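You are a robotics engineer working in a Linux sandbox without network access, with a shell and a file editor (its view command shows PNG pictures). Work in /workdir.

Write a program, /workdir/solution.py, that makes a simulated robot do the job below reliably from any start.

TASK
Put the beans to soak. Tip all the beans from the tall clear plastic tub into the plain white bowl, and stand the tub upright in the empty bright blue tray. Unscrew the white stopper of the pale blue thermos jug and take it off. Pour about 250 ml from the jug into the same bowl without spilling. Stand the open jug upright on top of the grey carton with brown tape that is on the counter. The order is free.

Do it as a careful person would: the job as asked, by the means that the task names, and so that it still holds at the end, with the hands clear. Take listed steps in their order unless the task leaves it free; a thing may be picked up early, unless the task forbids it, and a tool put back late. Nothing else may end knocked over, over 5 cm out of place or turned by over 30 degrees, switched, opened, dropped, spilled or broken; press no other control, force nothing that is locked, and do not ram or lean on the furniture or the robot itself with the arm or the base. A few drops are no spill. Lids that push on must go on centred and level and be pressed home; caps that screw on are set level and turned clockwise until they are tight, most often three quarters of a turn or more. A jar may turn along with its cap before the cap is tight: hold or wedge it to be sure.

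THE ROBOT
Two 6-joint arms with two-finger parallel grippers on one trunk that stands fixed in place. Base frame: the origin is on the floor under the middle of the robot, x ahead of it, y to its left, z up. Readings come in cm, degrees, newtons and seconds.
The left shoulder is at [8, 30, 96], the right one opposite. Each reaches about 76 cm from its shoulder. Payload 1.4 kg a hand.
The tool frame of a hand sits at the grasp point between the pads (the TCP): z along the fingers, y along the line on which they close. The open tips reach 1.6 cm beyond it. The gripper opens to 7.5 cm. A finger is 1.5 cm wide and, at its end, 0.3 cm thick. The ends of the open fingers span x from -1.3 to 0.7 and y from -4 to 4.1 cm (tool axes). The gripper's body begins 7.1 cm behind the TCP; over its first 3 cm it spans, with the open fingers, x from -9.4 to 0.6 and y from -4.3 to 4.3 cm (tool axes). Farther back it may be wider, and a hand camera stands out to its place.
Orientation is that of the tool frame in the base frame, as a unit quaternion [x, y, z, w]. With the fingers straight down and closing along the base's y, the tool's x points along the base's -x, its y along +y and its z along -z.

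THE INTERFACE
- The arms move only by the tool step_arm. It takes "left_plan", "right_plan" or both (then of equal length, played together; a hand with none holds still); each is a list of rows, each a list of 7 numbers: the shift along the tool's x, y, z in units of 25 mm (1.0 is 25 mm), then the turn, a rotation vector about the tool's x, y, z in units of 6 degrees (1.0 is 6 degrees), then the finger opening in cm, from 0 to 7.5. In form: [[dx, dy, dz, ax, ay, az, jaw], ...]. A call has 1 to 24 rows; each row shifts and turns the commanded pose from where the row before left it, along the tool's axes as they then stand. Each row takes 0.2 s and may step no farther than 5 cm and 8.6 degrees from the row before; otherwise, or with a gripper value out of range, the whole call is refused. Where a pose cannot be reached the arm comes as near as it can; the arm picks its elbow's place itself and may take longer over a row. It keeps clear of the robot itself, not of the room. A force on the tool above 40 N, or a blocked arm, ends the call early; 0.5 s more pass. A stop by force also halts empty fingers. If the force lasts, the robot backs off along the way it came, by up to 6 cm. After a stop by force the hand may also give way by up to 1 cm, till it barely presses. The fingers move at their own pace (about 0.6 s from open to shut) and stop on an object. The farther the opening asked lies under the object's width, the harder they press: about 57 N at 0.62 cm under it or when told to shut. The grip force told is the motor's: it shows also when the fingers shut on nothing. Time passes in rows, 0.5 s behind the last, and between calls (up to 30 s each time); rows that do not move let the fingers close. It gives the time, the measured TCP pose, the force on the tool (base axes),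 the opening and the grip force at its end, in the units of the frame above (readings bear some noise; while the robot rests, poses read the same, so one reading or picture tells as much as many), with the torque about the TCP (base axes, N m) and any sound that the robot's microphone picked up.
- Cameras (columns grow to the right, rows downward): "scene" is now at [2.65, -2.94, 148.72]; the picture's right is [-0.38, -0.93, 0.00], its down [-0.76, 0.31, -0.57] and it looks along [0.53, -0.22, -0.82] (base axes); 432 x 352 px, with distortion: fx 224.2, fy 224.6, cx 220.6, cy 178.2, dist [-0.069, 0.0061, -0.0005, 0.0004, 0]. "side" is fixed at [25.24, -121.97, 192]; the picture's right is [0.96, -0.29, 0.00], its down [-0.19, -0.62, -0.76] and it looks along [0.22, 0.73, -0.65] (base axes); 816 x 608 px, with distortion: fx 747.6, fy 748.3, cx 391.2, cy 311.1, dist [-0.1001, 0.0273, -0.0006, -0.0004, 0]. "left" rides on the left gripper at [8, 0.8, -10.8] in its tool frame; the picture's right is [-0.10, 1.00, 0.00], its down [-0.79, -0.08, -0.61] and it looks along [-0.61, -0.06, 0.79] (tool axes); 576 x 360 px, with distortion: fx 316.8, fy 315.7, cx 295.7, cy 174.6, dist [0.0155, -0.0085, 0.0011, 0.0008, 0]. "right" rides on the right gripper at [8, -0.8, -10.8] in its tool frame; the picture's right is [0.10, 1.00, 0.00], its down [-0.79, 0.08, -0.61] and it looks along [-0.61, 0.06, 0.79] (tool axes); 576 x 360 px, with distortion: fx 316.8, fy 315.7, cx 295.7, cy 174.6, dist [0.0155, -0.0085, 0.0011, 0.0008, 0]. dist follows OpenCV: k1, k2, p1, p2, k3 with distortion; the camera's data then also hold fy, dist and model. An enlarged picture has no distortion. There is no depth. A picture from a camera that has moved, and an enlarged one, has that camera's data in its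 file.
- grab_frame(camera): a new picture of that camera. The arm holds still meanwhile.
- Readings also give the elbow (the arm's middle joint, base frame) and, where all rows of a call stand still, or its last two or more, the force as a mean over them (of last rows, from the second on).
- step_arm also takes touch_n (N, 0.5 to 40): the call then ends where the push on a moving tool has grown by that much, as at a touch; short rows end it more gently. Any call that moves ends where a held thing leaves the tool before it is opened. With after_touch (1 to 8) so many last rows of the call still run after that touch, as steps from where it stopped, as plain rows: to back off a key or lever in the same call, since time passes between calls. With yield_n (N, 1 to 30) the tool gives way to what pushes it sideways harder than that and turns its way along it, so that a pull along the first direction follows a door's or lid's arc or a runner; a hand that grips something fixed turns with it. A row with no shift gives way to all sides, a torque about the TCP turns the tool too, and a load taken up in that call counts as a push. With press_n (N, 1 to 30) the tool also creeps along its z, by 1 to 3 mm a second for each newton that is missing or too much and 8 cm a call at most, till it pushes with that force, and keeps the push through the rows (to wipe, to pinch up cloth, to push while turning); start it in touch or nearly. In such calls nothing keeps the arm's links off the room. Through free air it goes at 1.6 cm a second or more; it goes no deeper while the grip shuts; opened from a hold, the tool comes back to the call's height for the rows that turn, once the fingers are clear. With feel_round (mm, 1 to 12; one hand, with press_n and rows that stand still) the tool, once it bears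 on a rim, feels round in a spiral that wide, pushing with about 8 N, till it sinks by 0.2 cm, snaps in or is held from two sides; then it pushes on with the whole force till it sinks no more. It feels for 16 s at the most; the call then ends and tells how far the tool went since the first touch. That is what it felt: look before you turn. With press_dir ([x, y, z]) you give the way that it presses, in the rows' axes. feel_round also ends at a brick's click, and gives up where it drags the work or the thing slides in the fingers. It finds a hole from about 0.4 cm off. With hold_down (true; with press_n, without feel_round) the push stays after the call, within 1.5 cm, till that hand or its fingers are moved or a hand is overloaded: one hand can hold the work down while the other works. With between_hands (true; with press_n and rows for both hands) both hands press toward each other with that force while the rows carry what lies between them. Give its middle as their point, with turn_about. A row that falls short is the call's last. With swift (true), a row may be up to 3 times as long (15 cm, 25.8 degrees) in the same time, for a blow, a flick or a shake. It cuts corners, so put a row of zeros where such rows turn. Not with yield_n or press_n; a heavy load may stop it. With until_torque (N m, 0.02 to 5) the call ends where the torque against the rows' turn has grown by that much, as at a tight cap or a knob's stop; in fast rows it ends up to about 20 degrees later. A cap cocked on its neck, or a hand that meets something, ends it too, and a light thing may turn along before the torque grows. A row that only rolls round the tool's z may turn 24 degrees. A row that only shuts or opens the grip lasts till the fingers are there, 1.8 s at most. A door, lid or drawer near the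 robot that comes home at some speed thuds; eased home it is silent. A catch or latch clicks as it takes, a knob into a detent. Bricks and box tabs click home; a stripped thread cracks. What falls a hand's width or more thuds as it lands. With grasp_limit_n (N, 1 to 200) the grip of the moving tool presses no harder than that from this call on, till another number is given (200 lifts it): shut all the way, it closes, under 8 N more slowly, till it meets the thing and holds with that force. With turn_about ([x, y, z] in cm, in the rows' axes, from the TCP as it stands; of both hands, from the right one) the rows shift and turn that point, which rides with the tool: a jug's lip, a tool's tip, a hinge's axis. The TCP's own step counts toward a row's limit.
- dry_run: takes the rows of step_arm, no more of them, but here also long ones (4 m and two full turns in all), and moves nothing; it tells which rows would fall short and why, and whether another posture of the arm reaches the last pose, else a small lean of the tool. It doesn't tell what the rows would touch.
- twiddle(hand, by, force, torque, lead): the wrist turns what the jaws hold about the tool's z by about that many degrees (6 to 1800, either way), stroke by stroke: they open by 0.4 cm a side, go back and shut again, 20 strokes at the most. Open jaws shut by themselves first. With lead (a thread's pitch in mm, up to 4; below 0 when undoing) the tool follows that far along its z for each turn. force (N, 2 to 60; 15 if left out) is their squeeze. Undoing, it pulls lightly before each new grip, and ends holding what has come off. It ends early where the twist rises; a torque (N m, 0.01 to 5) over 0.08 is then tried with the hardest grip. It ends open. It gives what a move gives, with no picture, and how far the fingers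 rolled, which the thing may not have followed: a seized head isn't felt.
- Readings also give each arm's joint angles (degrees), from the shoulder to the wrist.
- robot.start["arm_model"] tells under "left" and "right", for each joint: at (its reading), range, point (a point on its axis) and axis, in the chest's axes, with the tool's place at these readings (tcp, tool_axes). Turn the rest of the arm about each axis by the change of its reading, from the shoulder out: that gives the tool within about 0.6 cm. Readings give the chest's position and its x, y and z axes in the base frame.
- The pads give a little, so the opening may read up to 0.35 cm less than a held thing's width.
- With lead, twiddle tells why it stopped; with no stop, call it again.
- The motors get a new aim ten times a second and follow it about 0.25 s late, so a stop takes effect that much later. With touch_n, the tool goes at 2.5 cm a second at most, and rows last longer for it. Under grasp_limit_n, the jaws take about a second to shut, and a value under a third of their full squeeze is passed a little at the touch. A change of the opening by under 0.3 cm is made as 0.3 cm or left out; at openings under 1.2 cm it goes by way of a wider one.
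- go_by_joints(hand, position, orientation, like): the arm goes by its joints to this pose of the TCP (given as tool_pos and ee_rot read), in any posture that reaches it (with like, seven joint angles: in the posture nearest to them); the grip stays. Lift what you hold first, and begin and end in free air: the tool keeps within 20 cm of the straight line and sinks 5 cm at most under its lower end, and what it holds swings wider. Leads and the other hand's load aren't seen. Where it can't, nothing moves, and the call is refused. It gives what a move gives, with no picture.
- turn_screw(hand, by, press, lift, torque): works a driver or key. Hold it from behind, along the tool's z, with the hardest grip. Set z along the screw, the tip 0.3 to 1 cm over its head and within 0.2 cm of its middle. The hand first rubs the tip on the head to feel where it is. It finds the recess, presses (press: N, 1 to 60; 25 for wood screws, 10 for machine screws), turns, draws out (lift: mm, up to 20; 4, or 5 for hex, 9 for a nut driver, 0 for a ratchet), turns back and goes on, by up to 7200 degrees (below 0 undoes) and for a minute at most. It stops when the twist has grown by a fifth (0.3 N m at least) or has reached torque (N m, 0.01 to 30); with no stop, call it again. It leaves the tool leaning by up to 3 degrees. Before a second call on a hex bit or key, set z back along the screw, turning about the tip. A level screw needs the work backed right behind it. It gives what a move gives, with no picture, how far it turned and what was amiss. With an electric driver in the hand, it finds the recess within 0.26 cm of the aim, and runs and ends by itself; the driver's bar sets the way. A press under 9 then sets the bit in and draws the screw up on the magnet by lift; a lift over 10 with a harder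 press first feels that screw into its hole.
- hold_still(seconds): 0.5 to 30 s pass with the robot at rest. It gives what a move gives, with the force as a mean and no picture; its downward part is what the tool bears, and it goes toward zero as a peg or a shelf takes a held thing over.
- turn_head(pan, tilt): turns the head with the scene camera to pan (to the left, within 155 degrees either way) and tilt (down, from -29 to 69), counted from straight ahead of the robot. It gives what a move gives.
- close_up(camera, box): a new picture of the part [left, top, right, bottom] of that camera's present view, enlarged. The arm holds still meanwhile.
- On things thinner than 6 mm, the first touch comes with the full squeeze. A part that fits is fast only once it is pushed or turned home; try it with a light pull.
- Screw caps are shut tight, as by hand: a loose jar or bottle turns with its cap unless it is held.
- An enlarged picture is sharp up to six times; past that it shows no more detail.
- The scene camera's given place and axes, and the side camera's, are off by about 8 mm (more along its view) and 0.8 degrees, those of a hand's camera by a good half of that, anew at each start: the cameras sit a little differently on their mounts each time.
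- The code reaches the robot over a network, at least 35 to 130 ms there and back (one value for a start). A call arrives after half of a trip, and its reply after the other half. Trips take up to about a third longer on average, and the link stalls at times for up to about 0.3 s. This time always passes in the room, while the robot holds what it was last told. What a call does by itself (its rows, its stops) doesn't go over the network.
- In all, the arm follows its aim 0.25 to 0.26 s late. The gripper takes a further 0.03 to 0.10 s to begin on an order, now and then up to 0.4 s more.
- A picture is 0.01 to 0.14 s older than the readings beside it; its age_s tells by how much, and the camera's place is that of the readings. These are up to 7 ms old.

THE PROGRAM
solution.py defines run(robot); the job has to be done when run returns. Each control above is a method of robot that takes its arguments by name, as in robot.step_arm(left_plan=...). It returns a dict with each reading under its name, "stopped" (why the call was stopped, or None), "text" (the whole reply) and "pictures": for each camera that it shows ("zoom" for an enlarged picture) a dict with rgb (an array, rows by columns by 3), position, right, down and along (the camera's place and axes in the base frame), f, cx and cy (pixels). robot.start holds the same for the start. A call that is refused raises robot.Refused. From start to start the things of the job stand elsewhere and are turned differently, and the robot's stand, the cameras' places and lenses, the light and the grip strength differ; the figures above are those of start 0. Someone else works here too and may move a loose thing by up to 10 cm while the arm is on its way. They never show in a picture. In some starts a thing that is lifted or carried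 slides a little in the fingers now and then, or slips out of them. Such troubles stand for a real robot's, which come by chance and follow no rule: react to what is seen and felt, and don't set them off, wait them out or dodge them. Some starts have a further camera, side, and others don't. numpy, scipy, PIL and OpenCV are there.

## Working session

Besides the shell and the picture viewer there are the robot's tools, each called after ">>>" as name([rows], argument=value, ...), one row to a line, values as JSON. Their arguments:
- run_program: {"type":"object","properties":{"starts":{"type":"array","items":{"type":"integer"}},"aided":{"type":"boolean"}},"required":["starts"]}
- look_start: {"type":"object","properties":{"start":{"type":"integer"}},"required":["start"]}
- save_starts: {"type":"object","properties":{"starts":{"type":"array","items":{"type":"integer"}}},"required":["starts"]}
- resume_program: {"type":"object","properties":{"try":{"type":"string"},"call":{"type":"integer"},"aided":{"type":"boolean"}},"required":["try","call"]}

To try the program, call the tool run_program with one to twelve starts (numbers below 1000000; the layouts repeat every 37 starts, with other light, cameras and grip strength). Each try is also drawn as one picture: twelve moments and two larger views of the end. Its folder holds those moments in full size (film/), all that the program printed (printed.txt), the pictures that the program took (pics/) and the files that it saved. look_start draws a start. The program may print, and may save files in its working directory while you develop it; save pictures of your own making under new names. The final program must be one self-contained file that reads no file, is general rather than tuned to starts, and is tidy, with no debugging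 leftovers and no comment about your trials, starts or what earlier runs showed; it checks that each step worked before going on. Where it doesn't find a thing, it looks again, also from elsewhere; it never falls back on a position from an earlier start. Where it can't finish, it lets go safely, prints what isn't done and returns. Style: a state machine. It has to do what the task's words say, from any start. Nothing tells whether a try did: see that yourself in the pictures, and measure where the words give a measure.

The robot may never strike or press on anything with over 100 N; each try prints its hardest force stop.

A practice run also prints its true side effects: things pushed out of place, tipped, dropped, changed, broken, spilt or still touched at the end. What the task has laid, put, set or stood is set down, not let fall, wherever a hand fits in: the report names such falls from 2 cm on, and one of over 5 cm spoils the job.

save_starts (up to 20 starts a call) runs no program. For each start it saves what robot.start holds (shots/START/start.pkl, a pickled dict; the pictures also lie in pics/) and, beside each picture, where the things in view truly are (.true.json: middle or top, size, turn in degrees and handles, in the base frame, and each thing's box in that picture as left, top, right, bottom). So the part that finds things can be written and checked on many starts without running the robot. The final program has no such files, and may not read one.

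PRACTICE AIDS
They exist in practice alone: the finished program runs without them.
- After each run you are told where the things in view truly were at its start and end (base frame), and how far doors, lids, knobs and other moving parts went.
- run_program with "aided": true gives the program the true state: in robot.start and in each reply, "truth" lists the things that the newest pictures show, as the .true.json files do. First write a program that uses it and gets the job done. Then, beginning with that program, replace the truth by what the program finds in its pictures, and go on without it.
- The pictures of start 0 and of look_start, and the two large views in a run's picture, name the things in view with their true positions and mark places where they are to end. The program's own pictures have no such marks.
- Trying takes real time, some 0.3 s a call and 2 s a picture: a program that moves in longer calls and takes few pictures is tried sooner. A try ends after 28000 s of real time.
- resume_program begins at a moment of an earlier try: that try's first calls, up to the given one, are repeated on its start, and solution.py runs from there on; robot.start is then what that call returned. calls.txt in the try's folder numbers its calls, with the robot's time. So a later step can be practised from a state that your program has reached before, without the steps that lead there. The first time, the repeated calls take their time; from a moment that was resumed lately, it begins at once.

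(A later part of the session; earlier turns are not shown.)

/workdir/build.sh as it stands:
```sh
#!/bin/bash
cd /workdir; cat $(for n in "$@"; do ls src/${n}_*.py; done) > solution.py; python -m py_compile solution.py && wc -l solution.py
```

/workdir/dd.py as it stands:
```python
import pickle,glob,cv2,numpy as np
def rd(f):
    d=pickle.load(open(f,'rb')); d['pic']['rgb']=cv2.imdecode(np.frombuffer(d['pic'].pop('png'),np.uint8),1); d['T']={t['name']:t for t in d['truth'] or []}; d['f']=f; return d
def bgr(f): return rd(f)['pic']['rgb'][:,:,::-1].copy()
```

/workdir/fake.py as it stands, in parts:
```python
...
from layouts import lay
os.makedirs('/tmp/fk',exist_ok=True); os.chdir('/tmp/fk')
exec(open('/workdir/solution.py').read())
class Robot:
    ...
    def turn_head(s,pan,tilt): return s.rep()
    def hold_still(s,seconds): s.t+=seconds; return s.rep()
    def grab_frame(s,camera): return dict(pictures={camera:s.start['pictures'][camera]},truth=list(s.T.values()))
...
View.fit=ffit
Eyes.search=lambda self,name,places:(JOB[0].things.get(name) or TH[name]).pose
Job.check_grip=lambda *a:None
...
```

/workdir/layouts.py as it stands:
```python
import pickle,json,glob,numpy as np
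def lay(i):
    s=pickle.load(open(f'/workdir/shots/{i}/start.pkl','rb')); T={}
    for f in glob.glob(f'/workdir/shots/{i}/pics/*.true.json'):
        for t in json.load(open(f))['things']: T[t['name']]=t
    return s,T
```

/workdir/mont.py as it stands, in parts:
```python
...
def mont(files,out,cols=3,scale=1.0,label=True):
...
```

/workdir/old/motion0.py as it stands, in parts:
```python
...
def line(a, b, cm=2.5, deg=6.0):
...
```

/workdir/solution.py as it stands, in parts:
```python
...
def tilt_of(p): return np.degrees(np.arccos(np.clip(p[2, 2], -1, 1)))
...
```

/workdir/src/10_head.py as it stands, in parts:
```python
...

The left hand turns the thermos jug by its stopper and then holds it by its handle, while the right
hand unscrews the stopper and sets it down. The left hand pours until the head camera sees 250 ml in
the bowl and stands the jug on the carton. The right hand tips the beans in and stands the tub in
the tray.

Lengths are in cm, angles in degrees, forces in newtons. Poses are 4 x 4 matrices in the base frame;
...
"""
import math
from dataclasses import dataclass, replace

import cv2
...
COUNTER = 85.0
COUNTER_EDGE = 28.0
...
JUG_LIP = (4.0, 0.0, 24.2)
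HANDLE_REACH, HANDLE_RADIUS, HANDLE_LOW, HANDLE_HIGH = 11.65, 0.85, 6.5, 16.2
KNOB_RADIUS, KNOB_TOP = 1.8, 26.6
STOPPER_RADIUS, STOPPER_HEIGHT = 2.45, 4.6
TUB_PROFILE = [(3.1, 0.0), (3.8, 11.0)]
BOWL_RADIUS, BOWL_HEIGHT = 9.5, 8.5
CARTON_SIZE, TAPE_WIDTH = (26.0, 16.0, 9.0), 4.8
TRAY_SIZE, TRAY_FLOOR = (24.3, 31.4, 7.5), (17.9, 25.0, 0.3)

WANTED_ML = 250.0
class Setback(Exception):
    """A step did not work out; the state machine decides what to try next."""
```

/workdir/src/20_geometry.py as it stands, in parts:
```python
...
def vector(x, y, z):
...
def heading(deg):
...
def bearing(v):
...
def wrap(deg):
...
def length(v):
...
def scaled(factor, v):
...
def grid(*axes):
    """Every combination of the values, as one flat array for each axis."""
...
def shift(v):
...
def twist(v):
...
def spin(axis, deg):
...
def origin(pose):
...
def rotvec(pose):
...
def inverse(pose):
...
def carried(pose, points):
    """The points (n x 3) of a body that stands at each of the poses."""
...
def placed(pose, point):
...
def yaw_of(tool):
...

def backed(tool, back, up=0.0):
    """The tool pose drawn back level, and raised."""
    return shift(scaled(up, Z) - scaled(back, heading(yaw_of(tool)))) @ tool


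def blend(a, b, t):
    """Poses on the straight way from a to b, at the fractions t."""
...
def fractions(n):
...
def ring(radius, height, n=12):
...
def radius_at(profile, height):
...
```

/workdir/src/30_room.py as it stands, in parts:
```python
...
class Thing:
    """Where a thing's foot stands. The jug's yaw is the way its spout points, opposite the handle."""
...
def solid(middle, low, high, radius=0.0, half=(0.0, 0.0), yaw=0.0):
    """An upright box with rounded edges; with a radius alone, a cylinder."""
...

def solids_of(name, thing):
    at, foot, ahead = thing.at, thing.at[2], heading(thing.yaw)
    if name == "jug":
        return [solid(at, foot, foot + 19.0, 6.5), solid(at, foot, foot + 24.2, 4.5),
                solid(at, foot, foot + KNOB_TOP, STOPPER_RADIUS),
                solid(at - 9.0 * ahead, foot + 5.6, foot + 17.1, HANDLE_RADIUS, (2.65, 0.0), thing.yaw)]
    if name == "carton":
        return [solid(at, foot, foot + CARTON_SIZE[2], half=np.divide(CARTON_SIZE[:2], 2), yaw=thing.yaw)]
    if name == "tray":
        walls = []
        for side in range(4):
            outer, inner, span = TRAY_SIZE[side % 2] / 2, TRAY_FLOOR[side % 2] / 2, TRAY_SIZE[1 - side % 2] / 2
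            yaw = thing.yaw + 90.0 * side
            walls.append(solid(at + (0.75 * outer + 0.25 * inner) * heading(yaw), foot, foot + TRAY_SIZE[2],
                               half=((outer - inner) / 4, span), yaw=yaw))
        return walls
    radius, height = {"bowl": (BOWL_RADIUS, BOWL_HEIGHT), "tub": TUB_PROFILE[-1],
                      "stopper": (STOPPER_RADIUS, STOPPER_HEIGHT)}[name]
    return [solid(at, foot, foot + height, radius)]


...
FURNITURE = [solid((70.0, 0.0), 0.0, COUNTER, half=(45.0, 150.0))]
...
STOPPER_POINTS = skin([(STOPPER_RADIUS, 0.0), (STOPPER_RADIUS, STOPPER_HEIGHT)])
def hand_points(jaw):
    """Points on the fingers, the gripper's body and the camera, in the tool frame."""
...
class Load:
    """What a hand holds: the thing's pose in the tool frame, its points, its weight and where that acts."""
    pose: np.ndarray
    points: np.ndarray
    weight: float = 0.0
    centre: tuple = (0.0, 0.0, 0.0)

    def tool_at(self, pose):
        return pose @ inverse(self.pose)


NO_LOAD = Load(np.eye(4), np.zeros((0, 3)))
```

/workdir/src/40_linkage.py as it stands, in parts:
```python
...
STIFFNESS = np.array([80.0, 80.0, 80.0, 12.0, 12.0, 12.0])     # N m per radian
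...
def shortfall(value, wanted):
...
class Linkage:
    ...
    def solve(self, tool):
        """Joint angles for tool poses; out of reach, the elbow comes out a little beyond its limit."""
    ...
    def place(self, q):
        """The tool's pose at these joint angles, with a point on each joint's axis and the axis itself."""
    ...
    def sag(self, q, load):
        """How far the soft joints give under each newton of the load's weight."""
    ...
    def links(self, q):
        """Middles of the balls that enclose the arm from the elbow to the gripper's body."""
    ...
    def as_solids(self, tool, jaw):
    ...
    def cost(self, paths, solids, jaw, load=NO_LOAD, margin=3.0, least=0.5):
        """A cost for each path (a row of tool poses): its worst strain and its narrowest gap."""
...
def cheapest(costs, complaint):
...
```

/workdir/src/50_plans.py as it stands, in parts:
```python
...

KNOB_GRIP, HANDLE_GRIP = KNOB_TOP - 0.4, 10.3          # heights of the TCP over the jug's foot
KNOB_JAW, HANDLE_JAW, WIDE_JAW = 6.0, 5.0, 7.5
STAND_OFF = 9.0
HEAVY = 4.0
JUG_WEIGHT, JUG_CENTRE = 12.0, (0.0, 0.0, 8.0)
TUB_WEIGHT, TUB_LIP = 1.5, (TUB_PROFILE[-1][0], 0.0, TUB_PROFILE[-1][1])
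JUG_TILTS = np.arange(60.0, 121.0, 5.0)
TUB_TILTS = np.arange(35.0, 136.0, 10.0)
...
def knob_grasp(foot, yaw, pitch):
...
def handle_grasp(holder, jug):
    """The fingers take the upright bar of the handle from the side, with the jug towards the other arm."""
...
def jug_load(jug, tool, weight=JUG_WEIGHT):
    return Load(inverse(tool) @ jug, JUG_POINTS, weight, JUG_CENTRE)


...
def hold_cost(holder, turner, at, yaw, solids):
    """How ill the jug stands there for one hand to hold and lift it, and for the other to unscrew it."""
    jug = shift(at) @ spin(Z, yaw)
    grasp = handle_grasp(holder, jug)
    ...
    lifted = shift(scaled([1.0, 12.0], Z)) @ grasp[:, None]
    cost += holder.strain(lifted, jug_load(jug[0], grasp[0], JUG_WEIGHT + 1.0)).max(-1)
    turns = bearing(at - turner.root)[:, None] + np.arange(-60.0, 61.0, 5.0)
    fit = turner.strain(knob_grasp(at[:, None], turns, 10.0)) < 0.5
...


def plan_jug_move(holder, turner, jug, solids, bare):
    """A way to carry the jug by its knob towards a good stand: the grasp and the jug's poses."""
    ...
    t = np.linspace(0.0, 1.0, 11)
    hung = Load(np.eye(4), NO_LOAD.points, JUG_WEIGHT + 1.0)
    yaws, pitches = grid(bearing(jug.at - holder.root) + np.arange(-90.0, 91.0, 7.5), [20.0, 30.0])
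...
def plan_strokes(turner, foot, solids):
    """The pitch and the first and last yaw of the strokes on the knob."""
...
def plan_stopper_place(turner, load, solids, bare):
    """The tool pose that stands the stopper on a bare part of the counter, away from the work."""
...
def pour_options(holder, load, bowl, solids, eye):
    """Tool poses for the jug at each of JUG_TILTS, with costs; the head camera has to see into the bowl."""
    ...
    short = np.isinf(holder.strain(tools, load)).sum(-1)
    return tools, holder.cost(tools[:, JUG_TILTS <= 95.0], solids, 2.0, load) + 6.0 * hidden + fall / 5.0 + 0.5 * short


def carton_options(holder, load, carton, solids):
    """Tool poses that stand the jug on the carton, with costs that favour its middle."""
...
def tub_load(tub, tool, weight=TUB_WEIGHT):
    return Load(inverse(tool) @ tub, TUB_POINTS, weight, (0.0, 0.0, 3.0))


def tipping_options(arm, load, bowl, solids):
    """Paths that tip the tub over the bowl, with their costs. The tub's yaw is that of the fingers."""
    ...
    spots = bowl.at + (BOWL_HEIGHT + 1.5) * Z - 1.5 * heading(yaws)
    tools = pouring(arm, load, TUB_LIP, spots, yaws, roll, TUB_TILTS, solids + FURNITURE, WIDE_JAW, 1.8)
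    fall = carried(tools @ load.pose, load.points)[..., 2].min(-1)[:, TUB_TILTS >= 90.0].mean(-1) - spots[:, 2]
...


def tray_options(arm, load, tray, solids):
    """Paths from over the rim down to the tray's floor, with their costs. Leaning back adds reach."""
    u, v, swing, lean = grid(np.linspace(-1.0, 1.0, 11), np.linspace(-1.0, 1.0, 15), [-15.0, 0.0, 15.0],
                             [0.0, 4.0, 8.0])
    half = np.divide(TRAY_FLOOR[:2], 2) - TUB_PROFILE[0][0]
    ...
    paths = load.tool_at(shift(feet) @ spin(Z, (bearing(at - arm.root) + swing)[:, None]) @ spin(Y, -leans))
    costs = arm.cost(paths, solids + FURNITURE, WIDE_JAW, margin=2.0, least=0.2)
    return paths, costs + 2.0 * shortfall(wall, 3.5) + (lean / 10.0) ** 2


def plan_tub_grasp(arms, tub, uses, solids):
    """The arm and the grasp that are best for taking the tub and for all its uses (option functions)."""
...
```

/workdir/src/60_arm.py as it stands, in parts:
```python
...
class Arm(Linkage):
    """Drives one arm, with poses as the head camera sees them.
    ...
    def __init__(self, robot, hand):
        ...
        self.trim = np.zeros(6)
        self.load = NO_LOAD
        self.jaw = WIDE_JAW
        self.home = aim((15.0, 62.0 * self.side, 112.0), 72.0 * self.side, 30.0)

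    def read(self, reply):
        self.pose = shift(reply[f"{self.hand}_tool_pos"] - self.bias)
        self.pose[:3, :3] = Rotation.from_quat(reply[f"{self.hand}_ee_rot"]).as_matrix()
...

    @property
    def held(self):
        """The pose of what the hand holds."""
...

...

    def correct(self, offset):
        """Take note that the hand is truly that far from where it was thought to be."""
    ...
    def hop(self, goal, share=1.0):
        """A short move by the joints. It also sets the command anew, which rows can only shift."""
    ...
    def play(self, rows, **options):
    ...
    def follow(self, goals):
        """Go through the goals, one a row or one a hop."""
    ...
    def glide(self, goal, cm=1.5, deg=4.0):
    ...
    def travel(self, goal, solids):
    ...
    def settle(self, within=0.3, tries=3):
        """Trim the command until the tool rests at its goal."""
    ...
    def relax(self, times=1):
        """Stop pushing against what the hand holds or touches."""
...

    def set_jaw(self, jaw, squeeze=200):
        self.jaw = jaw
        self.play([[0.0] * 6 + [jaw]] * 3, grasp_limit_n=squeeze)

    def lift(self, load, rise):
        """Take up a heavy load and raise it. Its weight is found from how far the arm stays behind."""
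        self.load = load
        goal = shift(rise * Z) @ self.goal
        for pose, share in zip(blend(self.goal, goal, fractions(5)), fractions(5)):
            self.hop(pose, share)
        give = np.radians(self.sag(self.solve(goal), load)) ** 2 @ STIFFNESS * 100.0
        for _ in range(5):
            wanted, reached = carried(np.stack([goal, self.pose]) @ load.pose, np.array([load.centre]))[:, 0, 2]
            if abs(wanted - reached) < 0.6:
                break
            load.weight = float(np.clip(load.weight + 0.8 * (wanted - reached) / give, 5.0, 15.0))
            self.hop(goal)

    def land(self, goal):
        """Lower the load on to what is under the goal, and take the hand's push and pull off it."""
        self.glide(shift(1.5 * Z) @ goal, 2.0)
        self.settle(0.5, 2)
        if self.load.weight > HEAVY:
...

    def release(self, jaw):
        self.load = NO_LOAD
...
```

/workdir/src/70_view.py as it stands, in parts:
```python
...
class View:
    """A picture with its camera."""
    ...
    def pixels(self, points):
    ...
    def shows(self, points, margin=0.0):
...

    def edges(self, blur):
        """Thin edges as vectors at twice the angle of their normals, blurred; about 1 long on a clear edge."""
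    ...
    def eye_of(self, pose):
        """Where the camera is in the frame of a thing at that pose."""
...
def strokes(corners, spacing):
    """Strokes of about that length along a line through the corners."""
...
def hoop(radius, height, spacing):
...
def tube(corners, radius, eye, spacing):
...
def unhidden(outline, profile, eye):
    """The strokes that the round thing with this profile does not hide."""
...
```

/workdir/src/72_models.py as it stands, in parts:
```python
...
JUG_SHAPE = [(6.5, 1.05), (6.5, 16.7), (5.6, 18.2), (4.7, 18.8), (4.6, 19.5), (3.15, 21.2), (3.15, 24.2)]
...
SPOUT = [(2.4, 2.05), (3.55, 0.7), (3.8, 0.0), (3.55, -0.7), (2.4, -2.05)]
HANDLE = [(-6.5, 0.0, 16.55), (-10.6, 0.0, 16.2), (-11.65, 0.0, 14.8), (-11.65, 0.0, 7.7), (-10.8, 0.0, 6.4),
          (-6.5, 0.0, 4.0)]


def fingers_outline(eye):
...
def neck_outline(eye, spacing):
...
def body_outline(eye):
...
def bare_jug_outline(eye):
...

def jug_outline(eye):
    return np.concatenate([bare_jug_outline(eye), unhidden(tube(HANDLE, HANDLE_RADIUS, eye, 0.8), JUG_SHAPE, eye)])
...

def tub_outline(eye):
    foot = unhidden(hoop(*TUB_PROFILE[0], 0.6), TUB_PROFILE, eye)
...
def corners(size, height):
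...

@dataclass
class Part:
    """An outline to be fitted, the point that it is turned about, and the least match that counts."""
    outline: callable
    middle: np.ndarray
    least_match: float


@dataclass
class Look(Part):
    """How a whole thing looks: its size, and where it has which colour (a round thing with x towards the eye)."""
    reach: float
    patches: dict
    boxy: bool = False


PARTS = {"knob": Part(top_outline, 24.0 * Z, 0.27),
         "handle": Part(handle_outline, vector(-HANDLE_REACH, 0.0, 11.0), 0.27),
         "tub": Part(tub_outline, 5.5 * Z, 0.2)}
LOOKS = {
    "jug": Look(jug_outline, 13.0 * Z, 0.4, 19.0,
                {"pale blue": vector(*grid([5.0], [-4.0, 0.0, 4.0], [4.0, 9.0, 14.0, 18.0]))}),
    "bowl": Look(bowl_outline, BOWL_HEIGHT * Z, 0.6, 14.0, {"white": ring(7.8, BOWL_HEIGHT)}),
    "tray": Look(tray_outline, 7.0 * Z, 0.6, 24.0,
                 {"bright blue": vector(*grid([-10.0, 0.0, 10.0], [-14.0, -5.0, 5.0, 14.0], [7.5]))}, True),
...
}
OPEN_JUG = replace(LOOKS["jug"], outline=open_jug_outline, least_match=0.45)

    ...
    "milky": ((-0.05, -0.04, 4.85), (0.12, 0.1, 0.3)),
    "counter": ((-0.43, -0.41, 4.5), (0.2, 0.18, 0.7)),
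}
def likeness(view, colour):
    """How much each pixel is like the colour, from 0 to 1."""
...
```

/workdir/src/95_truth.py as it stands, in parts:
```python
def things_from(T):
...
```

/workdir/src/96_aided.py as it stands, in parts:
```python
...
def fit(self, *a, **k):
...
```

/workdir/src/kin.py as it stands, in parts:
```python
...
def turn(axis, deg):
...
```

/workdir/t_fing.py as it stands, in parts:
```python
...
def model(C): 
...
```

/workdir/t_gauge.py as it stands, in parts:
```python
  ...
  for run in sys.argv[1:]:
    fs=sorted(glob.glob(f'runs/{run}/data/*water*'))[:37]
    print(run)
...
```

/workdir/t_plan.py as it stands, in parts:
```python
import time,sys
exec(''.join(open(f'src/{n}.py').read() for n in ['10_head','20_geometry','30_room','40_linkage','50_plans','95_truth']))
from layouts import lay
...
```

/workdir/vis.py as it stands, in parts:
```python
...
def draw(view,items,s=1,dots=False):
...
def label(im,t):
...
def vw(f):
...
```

View /workdir/pics/m.png

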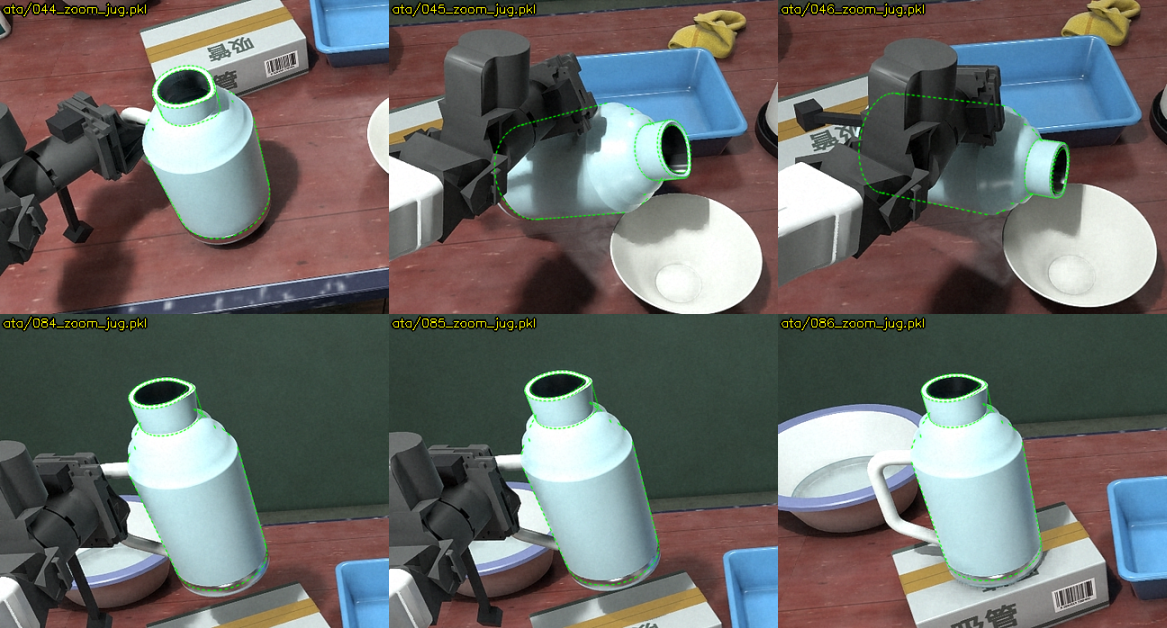

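```bash
cd /workdir && cat > t_cues.py <<'EOF'
from vis import *
for run in ('018_start4','019_start4'):
    o=[];b=[]
    for f in sorted(glob.glob(f'runs/{run}/data/*_right_tub*'))[-1:]+sorted(glob.glob(f'runs/{run}/data/*held*')):
        d,v=vw(f); a=d['arms']['right']; P=a['pose']@a['load'] if 'held' in f else d['seen']
        p,m=v.fit(tub_outline,P,(1.5,1.5,1.5,9,9,0),5.5*Z)
        h,t=grid(np.arange(1,7,.1),np.arange(-50,51,2.)); pts=carried(p,scaled(radius_at(TUB_PROFILE,h),heading(bearing(v.eye_of(p))+t))+scaled(h,Z))
        pts=pts[v.shows(pts,3)]
        o.append('%.3f(m%.2f %.1f %.0f)'%(length(v.read(v.edges(0.0),v.pixels(pts))).mean(),m,length(origin(p)-origin(P)),length(rotvec(p@inverse(P)))))
    print(run,*o)
    for f in sorted(glob.glob(f'runs/{run}/data/*water*'))[-13:]:
        d,v=vw(f); pts=d['things']['bowl'][0]+np.vstack([ring(r,2.5) for r in (.7,1.5,2.2)]); c=v.read(cv2.GaussianBlur(v.rgb,(0,0),2),v.pixels(pts))
        l=np.log(c+5); b.append('%.2f/%.2f/%.1f'%(np.median(l[:,2]-l[:,0]),np.median(l[:,1]-l[:,0]),np.median(l.mean(1))))
    print(*b)
for f in sorted(glob.glob('runs/01[89]*/data/*zoom_jug*')):
    d,v=vw(f)
    if d['match']>.6 and d['seen'][2,2]>.95: print(f[5:25].replace('/data',''),'%.0f'%v.read(v.rgb,v.pixels(carried(d['seen'],ring(1.2,24.2)))).mean(),end=' | ')
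ims=[]
def strangers(view,things):
    mask = (likeness(view, "counter") > 0.1).astype(np.uint8)
    for name, thing in things.items():
        for x, y, low, high, radius, hx, hy, yaw in solids_of(name, thing):
            box = carried(shift((x, y, 0.0)) @ spin(Z, math.degrees(yaw)), corners((2 * hx, 2 * hy, 0.0), 0.0))
            points = box[:, None] + np.vstack([ring(radius + 1.5, low), ring(radius + 1.5, high)])
            cv2.fillConvexPoly(mask, cv2.convexHull(view.pixels(points.reshape(-1, 3)).astype(np.int32)), 1)
    mask=cv2.medianBlur(mask,5).astype(np.float32); out=[]
    for way in np.arange(-75.,76.,3.):
        feet=vector(*view.eye[:2],COUNTER)+scaled(np.arange(36.,110.),heading(way))
        taken=(view.read(1-mask,view.pixels(feet[:,None]+scaled(np.arange(0,13.),Z))).mean(-1)>.9)&(feet[:,0]>COUNTER_EDGE+10)&(feet[:,0]<92)
        if taken.any(): out.append(solid(feet[taken.argmax()]+9*heading(way),COUNTER,COUNTER+22,2.5,(6.5,0),way))
    return mask,out
for f in sorted(glob.glob('runs/01[6-9]*/data/001_wide.pkl'))[::2]:
    d,v=vw(f); mask,S=strangers(v,things_from(d['T'])); im=draw(v,[]); im[mask<.5]=im[mask<.5]//2+np.uint8([90,0,0])
    for s in S:
        p=v.pixels(vector(s[0],s[1],85)+scaled([-9,9],heading(np.degrees(s[7])))).astype(int); cv2.line(im,tuple(p[0]),tuple(p[1]),(0,255,0),1)
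    ims.append(label(im,f[5:16]+' %d'%len(S)))
mont(ims,'pics/m.png',3,.9)
EOF
python t_cues.py
```

```text
018_start4 0.059(m0.55 0.0 0) 0.064(m0.59 0.2 2) 0.069(m0.63 0.2 2) 0.071(m0.67 0.2 2) 0.065(m0.62 0.2 2) 0.060(m0.57 0.2 2) 0.055(m0.57 0.2 2) 0.077(m0.55 0.1 2) 0.078(m0.55 0.2 1) 0.031(m0.56 0.0 2) 0.060(m0.58 0.2 3) 0.054(m0.57 0.2 3)
0.02/0.05/5.3 0.04/0.07/5.3 0.04/0.06/5.0 0.04/0.06/5.1 0.04/0.06/5.1 0.04/0.06/5.1 0.04/0.06/5.1 0.04/0.06/5.1 0.02/0.05/4.9 -0.53/-0.49/3.8 -0.67/-0.63/3.7 -0.80/-0.74/3.9 -0.79/-0.75/3.9
019_start4 0.059(m0.55 0.0 0) 0.060(m0.58 0.3 2) 0.070(m0.62 0.3 2) 0.047(m0.51 0.2 2) 0.059(m0.58 0.1 2) 0.059(m0.55 0.1 2) 0.026(m0.49 0.3 2) 0.073(m0.57 0.2 2) 0.062(m0.58 0.1 2) 0.029(m0.58 0.1 2) 0.059(m0.61 0.3 3) 0.057(m0.59 0.3 2)
0.06/0.07/5.4 0.06/0.08/5.3 0.05/0.07/5.1 0.05/0.07/5.1 0.05/0.07/5.1 0.05/0.07/5.1 0.05/0.07/5.1 0.05/0.07/5.1 0.04/0.06/4.9 -0.10/-0.09/4.4 -0.15/-0.13/4.4 -0.18/-0.18/4.4 -0.19/-0.18/4.4
018_start1/002_ 201 | 018_start1/003_ 193 | 018_start1/044_ 27 | 018_start1/078_ 23 | 018_start1/079_ 22 | 018_start1/080_ 23 | 018_start2/002_ 190 | 018_start4/002_ 196 | 018_start4/044_ 32 | 018_start4/078_ 28 | 018_start4/079_ 25 | 018_start4/080_ 23 | 019_start1/002_ 202 | 019_start1/003_ 199 | 019_start1/044_ 27 | 019_start1/085_ 15 | 019_start1/086_ 14 | 019_start1/087_ 25 | 019_start4/002_ 200 | 019_start4/044_ 33 | 019_start4/084_ 17 | 019_start4/085_ 22 | 019_start4/086_ 23 | 019_start5/002_ 181 | 
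```

View /workdir/pics/m.png

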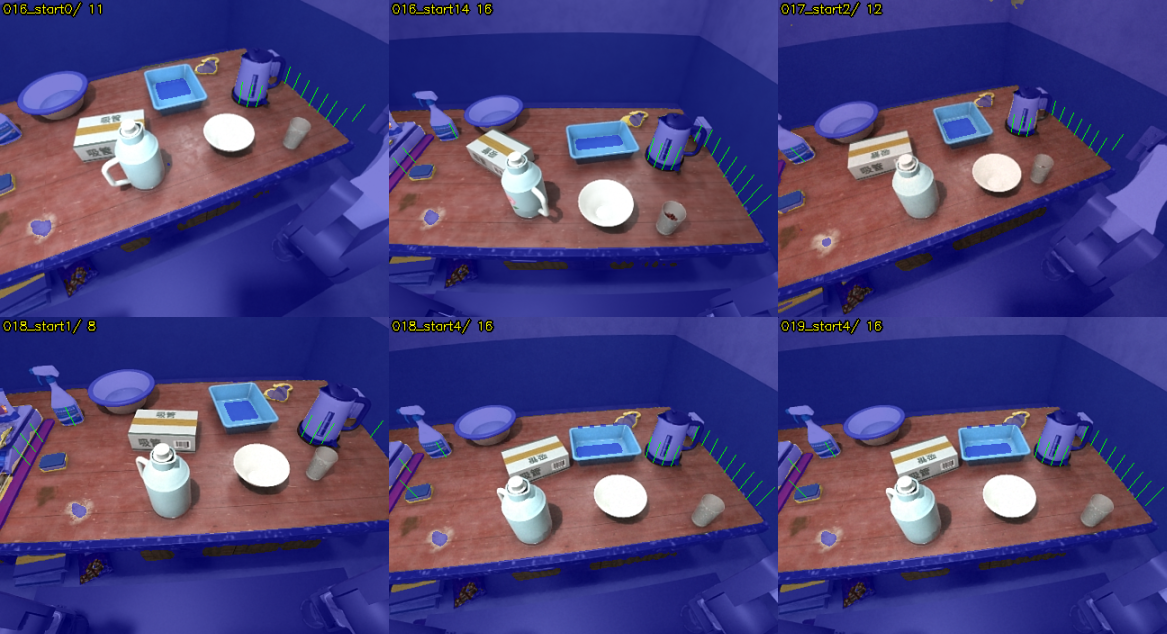

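```bash
cd /workdir && mkdir -p old/v19 && cp src/* old/v19/ && python - <<'EOF'
import re
def sub(f,a,b,n=1):
    s=open(f'src/{f}.py').read(); assert a in s,(f,a); open(f'src/{f}.py','w').write(s.replace(a,b) if n==0 else s.replace(a,b,n))
sub('10_head','''The left hand turns the thermos jug by its stopper and then holds it by its handle, while the right
hand unscrews the stopper and sets it down. The left hand pours until the head camera sees 250 ml in
the bowl and stands the jug on the carton. The right hand tips the beans in and stands the tub in
the tray.
''','''One hand turns the thermos jug by its stopper, if need be, and then holds it by its handle while the
other unscrews the stopper and sets it down. The jug is tilted until the head camera sees 250 ml in
the bowl, and is stood on the carton. Then the beans are tipped in and the tub is stood in the tray.
''')
sub('10_head','import math\n','import math\nfrom collections import Counter\n')
sub('10_head','BOWL_RADIUS, BOWL_HEIGHT = 9.5, 8.5\n','BOWL_RADIUS, BOWL_HEIGHT = 9.5, 8.5\nBOWL_INSIDE = [(3.1, 1.0), (4.3, 2.25), (6.25, 4.6), (7.6, 6.35), (9.15, 8.5)]\n')
sub('20_geometry','def backed(','''def tilt_of(pose):
    return np.degrees(np.arccos(np.clip(pose[..., 2, 2], -1.0, 1.0)))


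def backed(''')
sub('30_room','''    """What a hand holds: the thing's pose in the tool frame, its points, its weight and where that acts."""
    pose: np.ndarray
    points: np.ndarray
    weight: float = 0.0
    centre: tuple = (0.0, 0.0, 0.0)
''','''    """What a hand holds: the thing's pose in the tool frame, its points, its weight and where that acts."""
    name: str
    pose: np.ndarray
    points: np.ndarray
    weight: float = 0.0
    centre: tuple = (0.0, 0.0, 0.0)
''')
sub('30_room','NO_LOAD = Load(np.eye(4)','NO_LOAD = Load("", np.eye(4)')
sub('30_room','''def solids_of(''','''def within(thing, size, point, inset=0.0):
    """Whether the point lies over a box of that size."""
    return bool((abs(placed(inverse(thing.pose), point)[:2]) < np.divide(size[:2], 2) - inset).all())


def solids_of(''')
sub('50_plans','KNOB_TOP - 0.4, 10.3          #','KNOB_TOP - 0.8, 10.3          #')
sub('50_plans','KNOB_JAW, HANDLE_JAW, WIDE_JAW = 6.0, 5.0, 7.5','HANDLE_JAW, WIDE_JAW = 5.0, 7.5')
sub('50_plans','KNOB_JAW','WIDE_JAW',0)
sub('50_plans','np.arange(60.0, 121.0, 5.0)','np.arange(60.0, 111.0, 5.0)')
sub('50_plans','Load(inverse(tool) @ jug,','Load("jug", inverse(tool) @ jug,')
sub('50_plans','Load(inverse(tool) @ tub,','Load("tub", inverse(tool) @ tub,')
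sub('50_plans','hung = Load(np.eye(4), NO_LOAD.points, JUG_WEIGHT + 1.0)','hung = replace(NO_LOAD, weight=JUG_WEIGHT)')
sub('50_plans','JUG_WEIGHT + 1.0','JUG_WEIGHT',0)
sub('50_plans','JUG_WEIGHT, JUG_CENTRE = 12.0,','JUG_WEIGHT, JUG_CENTRE = 13.0,')
sub('50_plans','jug_load(jug[0], grasp[0], JUG_WEIGHT)','jug_load(jug[0], grasp[0])')
sub('50_plans','''    return tools, holder.cost(tools[:, JUG_TILTS <= 95.0], solids, 2.0, load) + 6.0 * hidden + fall / 5.0 + 0.5 * short''','''    return tools, holder.cost(tools[:, JUG_TILTS <= 95.0], solids, 2.0, load) + 6.0 * hidden + fall / 5.0 + short''')
sub('50_plans','WIDE_JAW, 1.8)','WIDE_JAW, 2.3)')
sub('50_plans','''                             [0.0, 4.0, 8.0])''','''                             [0.0, 4.0, 8.0, 12.0])''')
sub('50_plans','''    costs = arm.cost(paths, solids + FURNITURE, WIDE_JAW, margin=2.0, least=0.2)
''','''    paths[..., 2, 3] += np.maximum(COUNTER + 0.6 - carried(paths, hand_points(WIDE_JAW))[..., 2].min(-1), 0.0)
    costs = arm.cost(paths, solids, WIDE_JAW, margin=2.0, least=0.2)
''')
sub('50_plans','(lean / 10.0) ** 2','(lean / 8.0) ** 2')
sub('50_plans','def tray_options(','''def showing_options(arm, load, eye, solids):
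    """Tool poses at which the head camera looks straight into the tub, with their costs."""
    x, y, z, yaw = grid([32.0, 40.0, 48.0], arm.side * np.array([0.0, 10.0, 20.0]), COUNTER + np.array([18.0, 26.0]),
                        arm.side * np.arange(-90.0, 1.0, 10.0))
    at = vector(x, y, z)
    way = scaled(1.0 / length(eye - at), eye - at)
    tools = load.tool_at(shift(at) @ spin(Z, bearing(way)) @ spin(Y, np.degrees(np.arccos(way[:, 2])))
                         @ spin(Z, yaw - bearing(way)))
    aside = length(np.cross(arm.links(arm.solve(tools)) - at[:, None], way[:, None])).min(-1)
    return tools, arm.cost(tools[:, None], solids + FURNITURE, WIDE_JAW, load, 6.0) + 6.0 * shortfall(aside, 14.0)


def tray_options(''')
sub('60_arm','''        self.load = NO_LOAD
        self.jaw = WIDE_JAW
''','''        self.jaw = WIDE_JAW
        self.hold = None                # the part that the fingers are round
        self.load = NO_LOAD
        self.source = None              # the pose that the load was taken from
''')
s=open('src/60_arm.py').read()
a=s.index('    def lift(self'); b=s.index('    def land(self')
s=s[:a]+'''    def lift(self, load, rise):
        """Take up a load and raise it."""
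        self.load, self.source = load, self.pose @ load.pose
        for pose, share in zip(blend(self.goal, shift(rise * Z) @ self.goal, fractions(5)), fractions(5)):
            self.hop(pose, share)

    def weigh(self):
        """Find a heavy load's weight from how far the arm stays under its goal."""
        load = self.load
        give = np.radians(self.sag(self.solve(self.goal), load)) ** 2 @ STIFFNESS * 100.0
        for _ in range(5):
            wanted, reached = placed(np.stack([self.goal, self.pose]) @ load.pose, load.centre)[:, 2]
            if abs(wanted - reached) < 0.6:
                break
            load.weight = float(np.clip(load.weight + 0.8 * (wanted - reached) / give, 5.0, 15.0))
            self.hop(self.goal)

'''+s[b:]
s=s[:s.index('    def release(self')].rstrip('\n')+'\n\n\n'
s=s.replace('''    @property
    def held(self):''','''    def feel(self):
        self.read(self.robot.hold_still(seconds=0.5))

    @property
    def gripping(self):
        return self.hold is not None and self.hold.openings[0] < self.opening < self.hold.openings[1]

    @property
    def held(self):''')
s=s.replace('''    def set_jaw(self, jaw, squeeze=200):
        self.jaw = jaw
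        self.play([[0.0] * 6 + [jaw]] * 3, grasp_limit_n=squeeze)
''','''    def set_jaw(self, jaw):
        self.jaw = jaw
        self.play([[0.0] * 6 + [jaw]] * 3, grasp_limit_n=self.hold.squeeze)

    def check_grip(self):
        if not self.gripping:
            raise Setback(f"the {self.hand} hand has no good grip")
''')
open('src/60_arm.py','w').write(s)

s=open('src/72_models.py').read()
a=s.index('def jug_outline'); b=s.index('def tub_outline')
s=s[:a]+'''def loop_outline(eye):
    return unhidden(tube(HANDLE, HANDLE_RADIUS, eye, 0.8), JUG_SHAPE, eye)


def jug_outline(eye):
    return np.concatenate([bare_jug_outline(eye), loop_outline(eye)])


def held_jug_outline(eye):
    mouth = np.vstack([2.55 * heading(np.arange(45.0, 316.0, 10.0)), 0.83 * vector(*np.transpose(SPOUT[::-1]), 0.0)])
    mouth = strokes(np.vstack([mouth, mouth[:1]]) + JUG_LIP[2] * Z, 0.5)
    return np.concatenate([body_outline(eye), unhidden(np.concatenate([neck_outline(eye, 0.5), mouth]), JUG_SHAPE, eye)])


def open_jug_outline(eye):
    return np.concatenate([held_jug_outline(eye), loop_outline(eye)])


'''+s[b:]
a=s.index('PARTS = {'); b=s.index('LOOKS = {')
s=s[:a]+'''@dataclass
class Hold(Part):
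    """A part that a hand takes: the jaw on the way in, the openings of a good grip, and the way out (back, up)."""
    thing: str
    jaw: float
    openings: tuple
    way_out: tuple
    squeeze: float = 200.0


BY_KNOB = Hold(top_outline, 24.0 * Z, 0.27, "jug", WIDE_JAW, (2.7, 4.2), (5.0, 3.0))
BY_HANDLE = Hold(handle_outline, vector(-HANDLE_REACH, 0.0, 11.0), 0.3, "jug", HANDLE_JAW, (1.0, 2.4), (STAND_OFF, 0.0))
BY_SIDES = Hold(tub_outline, 5.5 * Z, 0.3, "tub", WIDE_JAW, (5.2, 7.7), (6.0, 3.0), 20.0)
'''+s[b:]
s=s.replace('''OPEN_JUG = replace(LOOKS["jug"], outline=open_jug_outline, least_match=0.45)''','''OPEN_JUG = replace(LOOKS["jug"], outline=open_jug_outline)
HELD_JUG = replace(LOOKS["jug"], outline=held_jug_outline, least_match=0.42)''')
s=s.replace('''    "counter": (''','''    "beans": ((-0.75, -0.7, 3.8), (0.25, 0.25, 0.5)),
    "counter": (''')
s=s.replace('''          (-6.5, 0.0, 4.0)]
''','''          (-6.5, 0.0, 4.0)]
SPOUT_GAP = 2.85 * heading(np.arange(-20.0, 21.0, 10.0)) + JUG_LIP[2] * Z
''')
open('src/72_models.py','w').write(s)
EOF
cat > src/74_eyes.py <<'EOF'
def candidates(view, look, places):
    """Poses at the places where the wide picture looks most like the thing, the best first."""
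    if look.boxy:
        poses = (shift(places[:, None]) @ spin(Z, np.arange(0.0, 180.0, 10.0))).reshape(-1, 4, 4)
    else:
        poses = shift(places) @ spin(Z, bearing(view.eye - places))
    scores = np.mean([view.read(likeness(view, colour), view.pixels(carried(poses, points))).mean(-1)
                      for colour, points in look.patches.items()], 0)
    keep = np.argsort(-scores)[:2500]
    poses, scores = poses[keep], scores[keep]
    eye = vector(0.0 if look.boxy else 50.0, 0.0, view.eye[2] - COUNTER)
    scores *= 0.15 + view.match(poses, look.outline(eye), 2.0)
    found = []
    while len(found) < 3 and scores.max() > 0.08:
        found.append(poses[np.argmax(scores)])
        scores[length(origin(poses) - origin(found[-1])) < 8.0] = 0.0
    return found


def turned_jug(view, look, pose):
    """The jug's pose turned to match its handle; the dark gap in the spout helps where the handle is hidden."""
    turns = np.arange(0.0, 360.0, 3.0)
    poses = pose @ spin(Z, turns)
    outlines = [look.outline(view.eye_of(p)) for p in poses]
    scores = np.array([(view.match(p[None], o, 2.0)[0] - 0.25) * len(o) for p, o in zip(poses, outlines)])
    near = abs(wrap(turns - turns[np.argmax(scores)])) < 35.0
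    scores -= 12.0 * np.log(view.brightness(carried(poses, SPOUT_GAP)) + 20.0)
    return poses[near][np.argmax(scores[near])]


class Eyes:
    """Finds things with the head camera, and steers the hands by their own cameras."""

    def __init__(self, robot):
        self.robot = robot
        self.mounts = {camera: np.eye(4) for camera in ("scene", "left", "right")}
        self.wide = View(robot.start["pictures"]["scene"])
        self.floor_plan = None
        self.clutter = []

    # ------------------------------------------------------------ the cameras

    def take(self, camera):
        return View(self.robot.grab_frame(camera=camera)["pictures"][camera], self.mounts[camera])

    def remount(self, camera, view, correction):
        """From now on, move the camera as the correction moves this view."""
        self.mounts[camera] = self.mounts[camera] @ inverse(view.pose) @ correction @ view.pose

    def calibrate(self, arm):
        """Find how a hand's camera sits on its mount, from the open fingers that it sees at the start."""
        view = View(self.robot.start["pictures"][arm.hand])
        seen, match = view.fit(fingers_outline, arm.pose, (1.2, 1.2, 1.2, 0.0, 0.0, 0.0))
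        if match > 0.35:
            self.remount(arm.hand, view, arm.pose @ inverse(seen))

    def level(self, feet):
        """Correct the head camera by the feet of things that all stand on the counter; gives the correction."""
        eye, along = self.wide.eye, self.wide.pose[:3, 2]
        doubt = np.array([0.014, 0.014, 0.9])
        slopes = doubt * vector(feet[:, 1] - eye[1], eye[0] - feet[:, 0], along[2])
        fix = doubt * np.linalg.solve(slopes.T @ slopes + 0.4 ** 2 * np.eye(3), slopes.T @ (COUNTER - feet[:, 2]))
        correction = shift(eye + fix[2] * along) @ twist(np.degrees([fix[0], fix[1], 0.0])) @ shift(-eye)
        self.remount("scene", self.wide, correction)
        return correction

    def glance(self):
        self.wide = self.take("scene")

    def face(self, point):
        way = point - self.wide.eye
        tilt = math.degrees(math.atan2(-way[2], length(way[:2])))
        self.robot.turn_head(pan=float(bearing(way)), tilt=min(tilt, 65.0))
        self.glance()

    def close_up(self, point, reach):
        """An enlarged picture of what lies within that reach of the point."""
        if not self.wide.shows(point, 0.8 * reach * self.wide.focal[0] / length(point - self.wide.eye)):
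            self.face(point)
        rim = point + reach * np.vstack([self.wide.pose[:3, :2].T, -self.wide.pose[:3, :2].T])
        pixels = np.clip(self.wide.pixels(rim), 0, self.wide.size - 1)
        reply = self.robot.close_up(camera="scene", box=[int(v) for v in (*pixels.min(0), *pixels.max(0))])
        return View(reply["pictures"]["zoom"], self.mounts["scene"])

    # ------------------------------------------------------------ finding things

    def inspect(self, look, pose, spread):
        """The pose near the given one at which a close look shows the thing, and the match."""
        return self.close_up(placed(pose, look.middle), look.reach).fit(look.outline, pose, spread, look.middle)

    def scan(self, look, places):
        """The best pose near any of the places, and its match."""
        spread, fits = (4.0, 4.0, 3.0, 2.0, 2.0, 8.0), [(None, 0.0)]
        for pose in candidates(self.wide, look, places):
            view = self.close_up(placed(pose, look.middle), look.reach)
            if look.outline in (jug_outline, open_jug_outline):
                pose = turned_jug(view, look, view.fit(bare_jug_outline, pose, spread, look.middle)[0])
            fits.append(view.fit(look.outline, pose, spread, look.middle))
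        return max(fits, key=lambda fit: fit[1])

    def search(self, look, places):
        """The pose of a thing near one of the places, or None. Looks again with the head turned, if need be."""
        self.glance()
        for aside in (0.0, 35.0, -35.0, None):
            pose, match = self.scan(look, places)
            if match > look.least_match:
                return pose
            if aside is not None:
                self.face(places.mean(0) + aside * Y)
        return None

    def standing(self, look, pose, floor=COUNTER):
        """The thing seen at that pose, moved along the line of sight until it stands on the floor."""
        ray = placed(pose, look.middle) - self.wide.eye
        at = self.wide.eye + ray * (floor + look.middle[2] - self.wide.eye[2]) / ray[2] - look.middle
        return Thing(at, float(bearing(pose[:3, 0])))

    def sight(self, arm, pose, reach):
        """Where the hand's camera sees the thing that it expects at the pose, or None."""
        view, part = self.take(arm.hand), arm.hold
        view.eye -= arm.bias
        seen, match = view.fit(part.outline, pose, (reach, reach, reach, 8.0, 8.0, 6.0), part.middle)
        near = length(placed(seen, part.middle) - placed(pose, part.middle)) < 4.5
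        return seen if near and match > part.least_match else None

    # ------------------------------------------------------------ the rest of the counter

    def chart(self, things):
        """Note where the counter is bare or covered only by the known things, and where tall clutter stands."""
        self.face(np.mean([thing.at for thing in things.values()], 0) - 8.0 * X)
        view = self.wide
        mask = (likeness(view, "counter") > 0.1).astype(np.uint8)
        for name, thing in things.items():
            for x, y, low, high, radius, hx, hy, yaw in solids_of(name, thing):
                box = carried(shift((x, y, 0.0)) @ spin(Z, math.degrees(yaw)), corners((2 * hx, 2 * hy, 0.0), 0.0))
                points = box[:, None] + np.vstack([ring(radius + 1.5, low), ring(radius + 1.5, high)])
                cv2.fillConvexPoly(mask, cv2.convexHull(view.pixels(points.reshape(-1, 3)).astype(np.int32)), 1)
        mask = cv2.medianBlur(mask, 5).astype(np.float32)
        self.floor_plan, self.clutter = (view, mask), []
        for way in np.arange(-75.0, 76.0, 3.0):
            feet = vector(*view.eye[:2], COUNTER) + scaled(np.arange(36.0, 110.0), heading(way))
            hidden = view.read(1.0 - mask, view.pixels(feet[:, None] + scaled(np.arange(12.0), Z))).mean(-1) > 0.9
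            hidden &= (feet[:, 0] > COUNTER_EDGE + 10.0) & (feet[:, 0] < 90.0)
            if hidden.any():
                middle = feet[hidden.argmax()] + 9.0 * heading(way)
                self.clutter.append(solid(middle, COUNTER, COUNTER + 22.0, 3.5, (5.5, 0.0), way))

    def bare(self, places, radius):
        view, mask = self.floor_plan
        probes = places[:, None] + np.vstack([ring(radius, 0.0), ring(radius / 2, 0.0, 5)])
        return view.read(mask, view.pixels(probes)).min(-1) > 0.5

    # ------------------------------------------------------------ what is in the vessels

    def is_open(self, jug):
        """Whether the jug's mouth is dark, where the stopper would be white."""
        view = self.close_up(jug.at + JUG_LIP[2] * Z, 10.0)
        return view.brightness(jug.at + ring(1.0, JUG_LIP[2])) < 100.0

    def bowl_view(self, bowl):
        """A close look at the bowl, and where its foot is in that picture."""
        look = LOOKS["bowl"]
        view = self.close_up(bowl.at + 5.0 * Z, 12.0)
        pose, match = view.fit(look.outline, bowl.pose, (2.0, 2.0, 0.0, 0.0, 0.0, 0.0), look.middle)
        if match < 0.35:
            raise Setback("the bowl is not where it was")
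        return view, origin(pose)

    def water_in(self, bowl):
        """Millilitres in the bowl, from the height at which its far wall turns darker and bluer."""
        view, foot = self.bowl_view(bowl)
        step = 0.04
        heights = np.arange(BOWL_INSIDE[0][1], 7.5, step)
        radii = radius_at(BOWL_INSIDE, heights)
        ways = heading(bearing(foot - view.eye) + np.arange(-115.0, 116.0, 3.0))
        wall = foot + scaled(radii[:, None], ways) + scaled(heights[:, None], Z)
        tones = view.read(np.log(cv2.GaussianBlur(view.rgb, (0, 0), 0.8) + 10.0), view.pixels(wall))
        red, _, blue = np.moveaxis(tones[8:] - tones[:-8], -1, 0)
        scores = (np.clip(red / 0.1, -1.0, 1.0) + np.clip((red - blue) / 0.04, -1.0, 1.0)).mean(-1) / 2
        return float(math.pi * step * np.sum(radii[:scores.argmax() + 4] ** 2)) if scores.max() > 0.35 else 0.0

    def beans_in_bowl(self, bowl):
        """Whether a dark heap lies in the white bowl."""
        view, foot = self.bowl_view(bowl)
        return view.brightness(foot + ring(1.5, 3.0)) < 0.75 * view.brightness(foot + ring(8.3, 7.4, 36))

    def beans_in_tub(self, tub):
        """Whether beans show in the tub, which is held with its mouth towards the head."""
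        radius, height = TUB_PROFILE[-1]
        view = self.close_up(placed(tub, height * Z), 9.0)
        mouth, match = view.fit(lambda eye: hoop(radius, height, 0.3), tub, (3.5, 3.5, 3.5, 0.0, 0.0, 0.0), height * Z)
        inside = np.vstack([ring(r, height, round(40 * r)) for r in np.arange(0.2, radius - 0.8, 0.15)])
        beans = view.read(likeness(view, "beans"), view.pixels(carried(mouth, inside))) > 0.3
        return match > 0.4 and beans.mean() > 0.012


EOF
python - <<'EOF'
s=open('/workdir/src/70_view.py').read()
s=s.replace('''    def edges(self, blur):''','''    def brightness(self, points):
        return self.read(self.rgb, self.pixels(points)).mean((-2, -1))

    def edges(self, blur):''')
open('/workdir/src/70_view.py','w').write(s)
EOF
cat > src/80_job.py <<'EOF'
# ---------------------------------------------------------------- the job

PLACES = vector(*grid(np.arange(COUNTER_EDGE + 2.0, 101.0, 1.5), np.arange(-90.0, 75.0, 1.5), [COUNTER]))
STEPS = {"stopper": "the stopper is not off the jug", "water": "the bowl does not hold the water",
         "jug": "the jug does not stand on the carton", "beans": "the beans are not all in the bowl",
         "tub": "the tub does not stand in the tray"}
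MOST_SETBACKS = 7           # for each errand: the survey, the jug and the tub
THREAD_TURN = 400.0         # the stopper stays in its thread for at least this turn


class Job:
    """The state machine. Each state does one step, checks it, and returns the next state."""

    def __init__(self, robot):
        self.arms = Arm(robot, "left"), Arm(robot, "right")
        self.holder = self.turner = self.tipper = None
        self.eyes = Eyes(robot)
        self.things = {}
        self.done = dict.fromkeys(STEPS, False)
        self.errand = "survey"
        self.setbacks, self.visits = Counter(), Counter()
        self.unscrewed = 0.0

    def run(self):
        state = self.unfold
        while state:
            self.visits[state.__name__] += 1
            try:
                state = state()
            except Setback as setback:
                print(f"{state.__name__}: {setback}")
                state = self.after_setback(state)
        for step, complaint in STEPS.items():
            if not self.done[step]:
                print("Not done:", complaint)

    def after_setback(self, state):
        """Try again with what is still in the hand; else let go and take a fresh look."""
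        self.setbacks[self.errand] += 1
        if self.setbacks[self.errand] > MOST_SETBACKS + 2:
            return None
        carrying = any(arm.load.name and arm.gripping for arm in self.arms)
        repeatable = (self.stow_stopper, self.pour_water, self.place_jug, self.tip_beans, self.place_tub)
        if carrying and state in repeatable and self.setbacks[self.errand] < MOST_SETBACKS:
            return state
        return self.let_go

    # ------------------------------------------------------------ keeping track of the things

    def look_of(self, name):
        return OPEN_JUG if name == "jug" and self.done["stopper"] else LOOKS[name]

    def solids(self, arm, *skip):
        """What the arm has to keep clear of: the things but those named, the clutter, and the other arm."""
        found = [s for name, thing in self.things.items() if name not in skip for s in solids_of(name, thing)]
        for other in self.arms:
            if other is not arm and not other.parked:
                found += other.as_solids(other.pose, other.opening)
        return found + self.eyes.clutter

    def round_about(self, name):
        at = self.things[name].at
        return at + vector(*grid(*[np.arange(-13.5, 13.6, 1.5)] * 2, [0.0]))

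    def seek(self, name, places):
        pose = self.eyes.search(self.look_of(name), places)
        if pose is None:
            raise Setback(f"the {name} is not to be seen")
        return pose

    def locate(self, name):
        """Find a thing in plain view anew, round the place where it was."""
        pose = self.seek(name, self.round_about(name))
        self.things[name] = self.eyes.standing(self.look_of(name), pose, self.things[name].at[2])
        return self.things[name]

    def refresh(self, name):
        """Look whether a thing, which may be partly hidden, has been moved, and note its new place."""
        look, old = self.look_of(name), self.things[name]
        staying = self.eyes.inspect(look, old.pose, (1.2, 1.2, 1.0, 2.0, 2.0, 3.0))[1]
        self.eyes.glance()
        pose, match = self.eyes.scan(look, self.round_about(name))
        if match < max(staying + 0.05, 0.75 * look.least_match):
            return False
        self.things[name] = self.eyes.standing(look, pose, old.at[2])
        return length(self.things[name].at - old.at) > 2.0

    def confirm(self, name):
        if self.refresh(name):
            raise Setback(f"the {name} has been moved")

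    def watch(self, arm, turn):
        """Correct the arm by where the head camera sees the jug in it, and the grip by up to that turn."""
        for reach in (3.0, 6.0):
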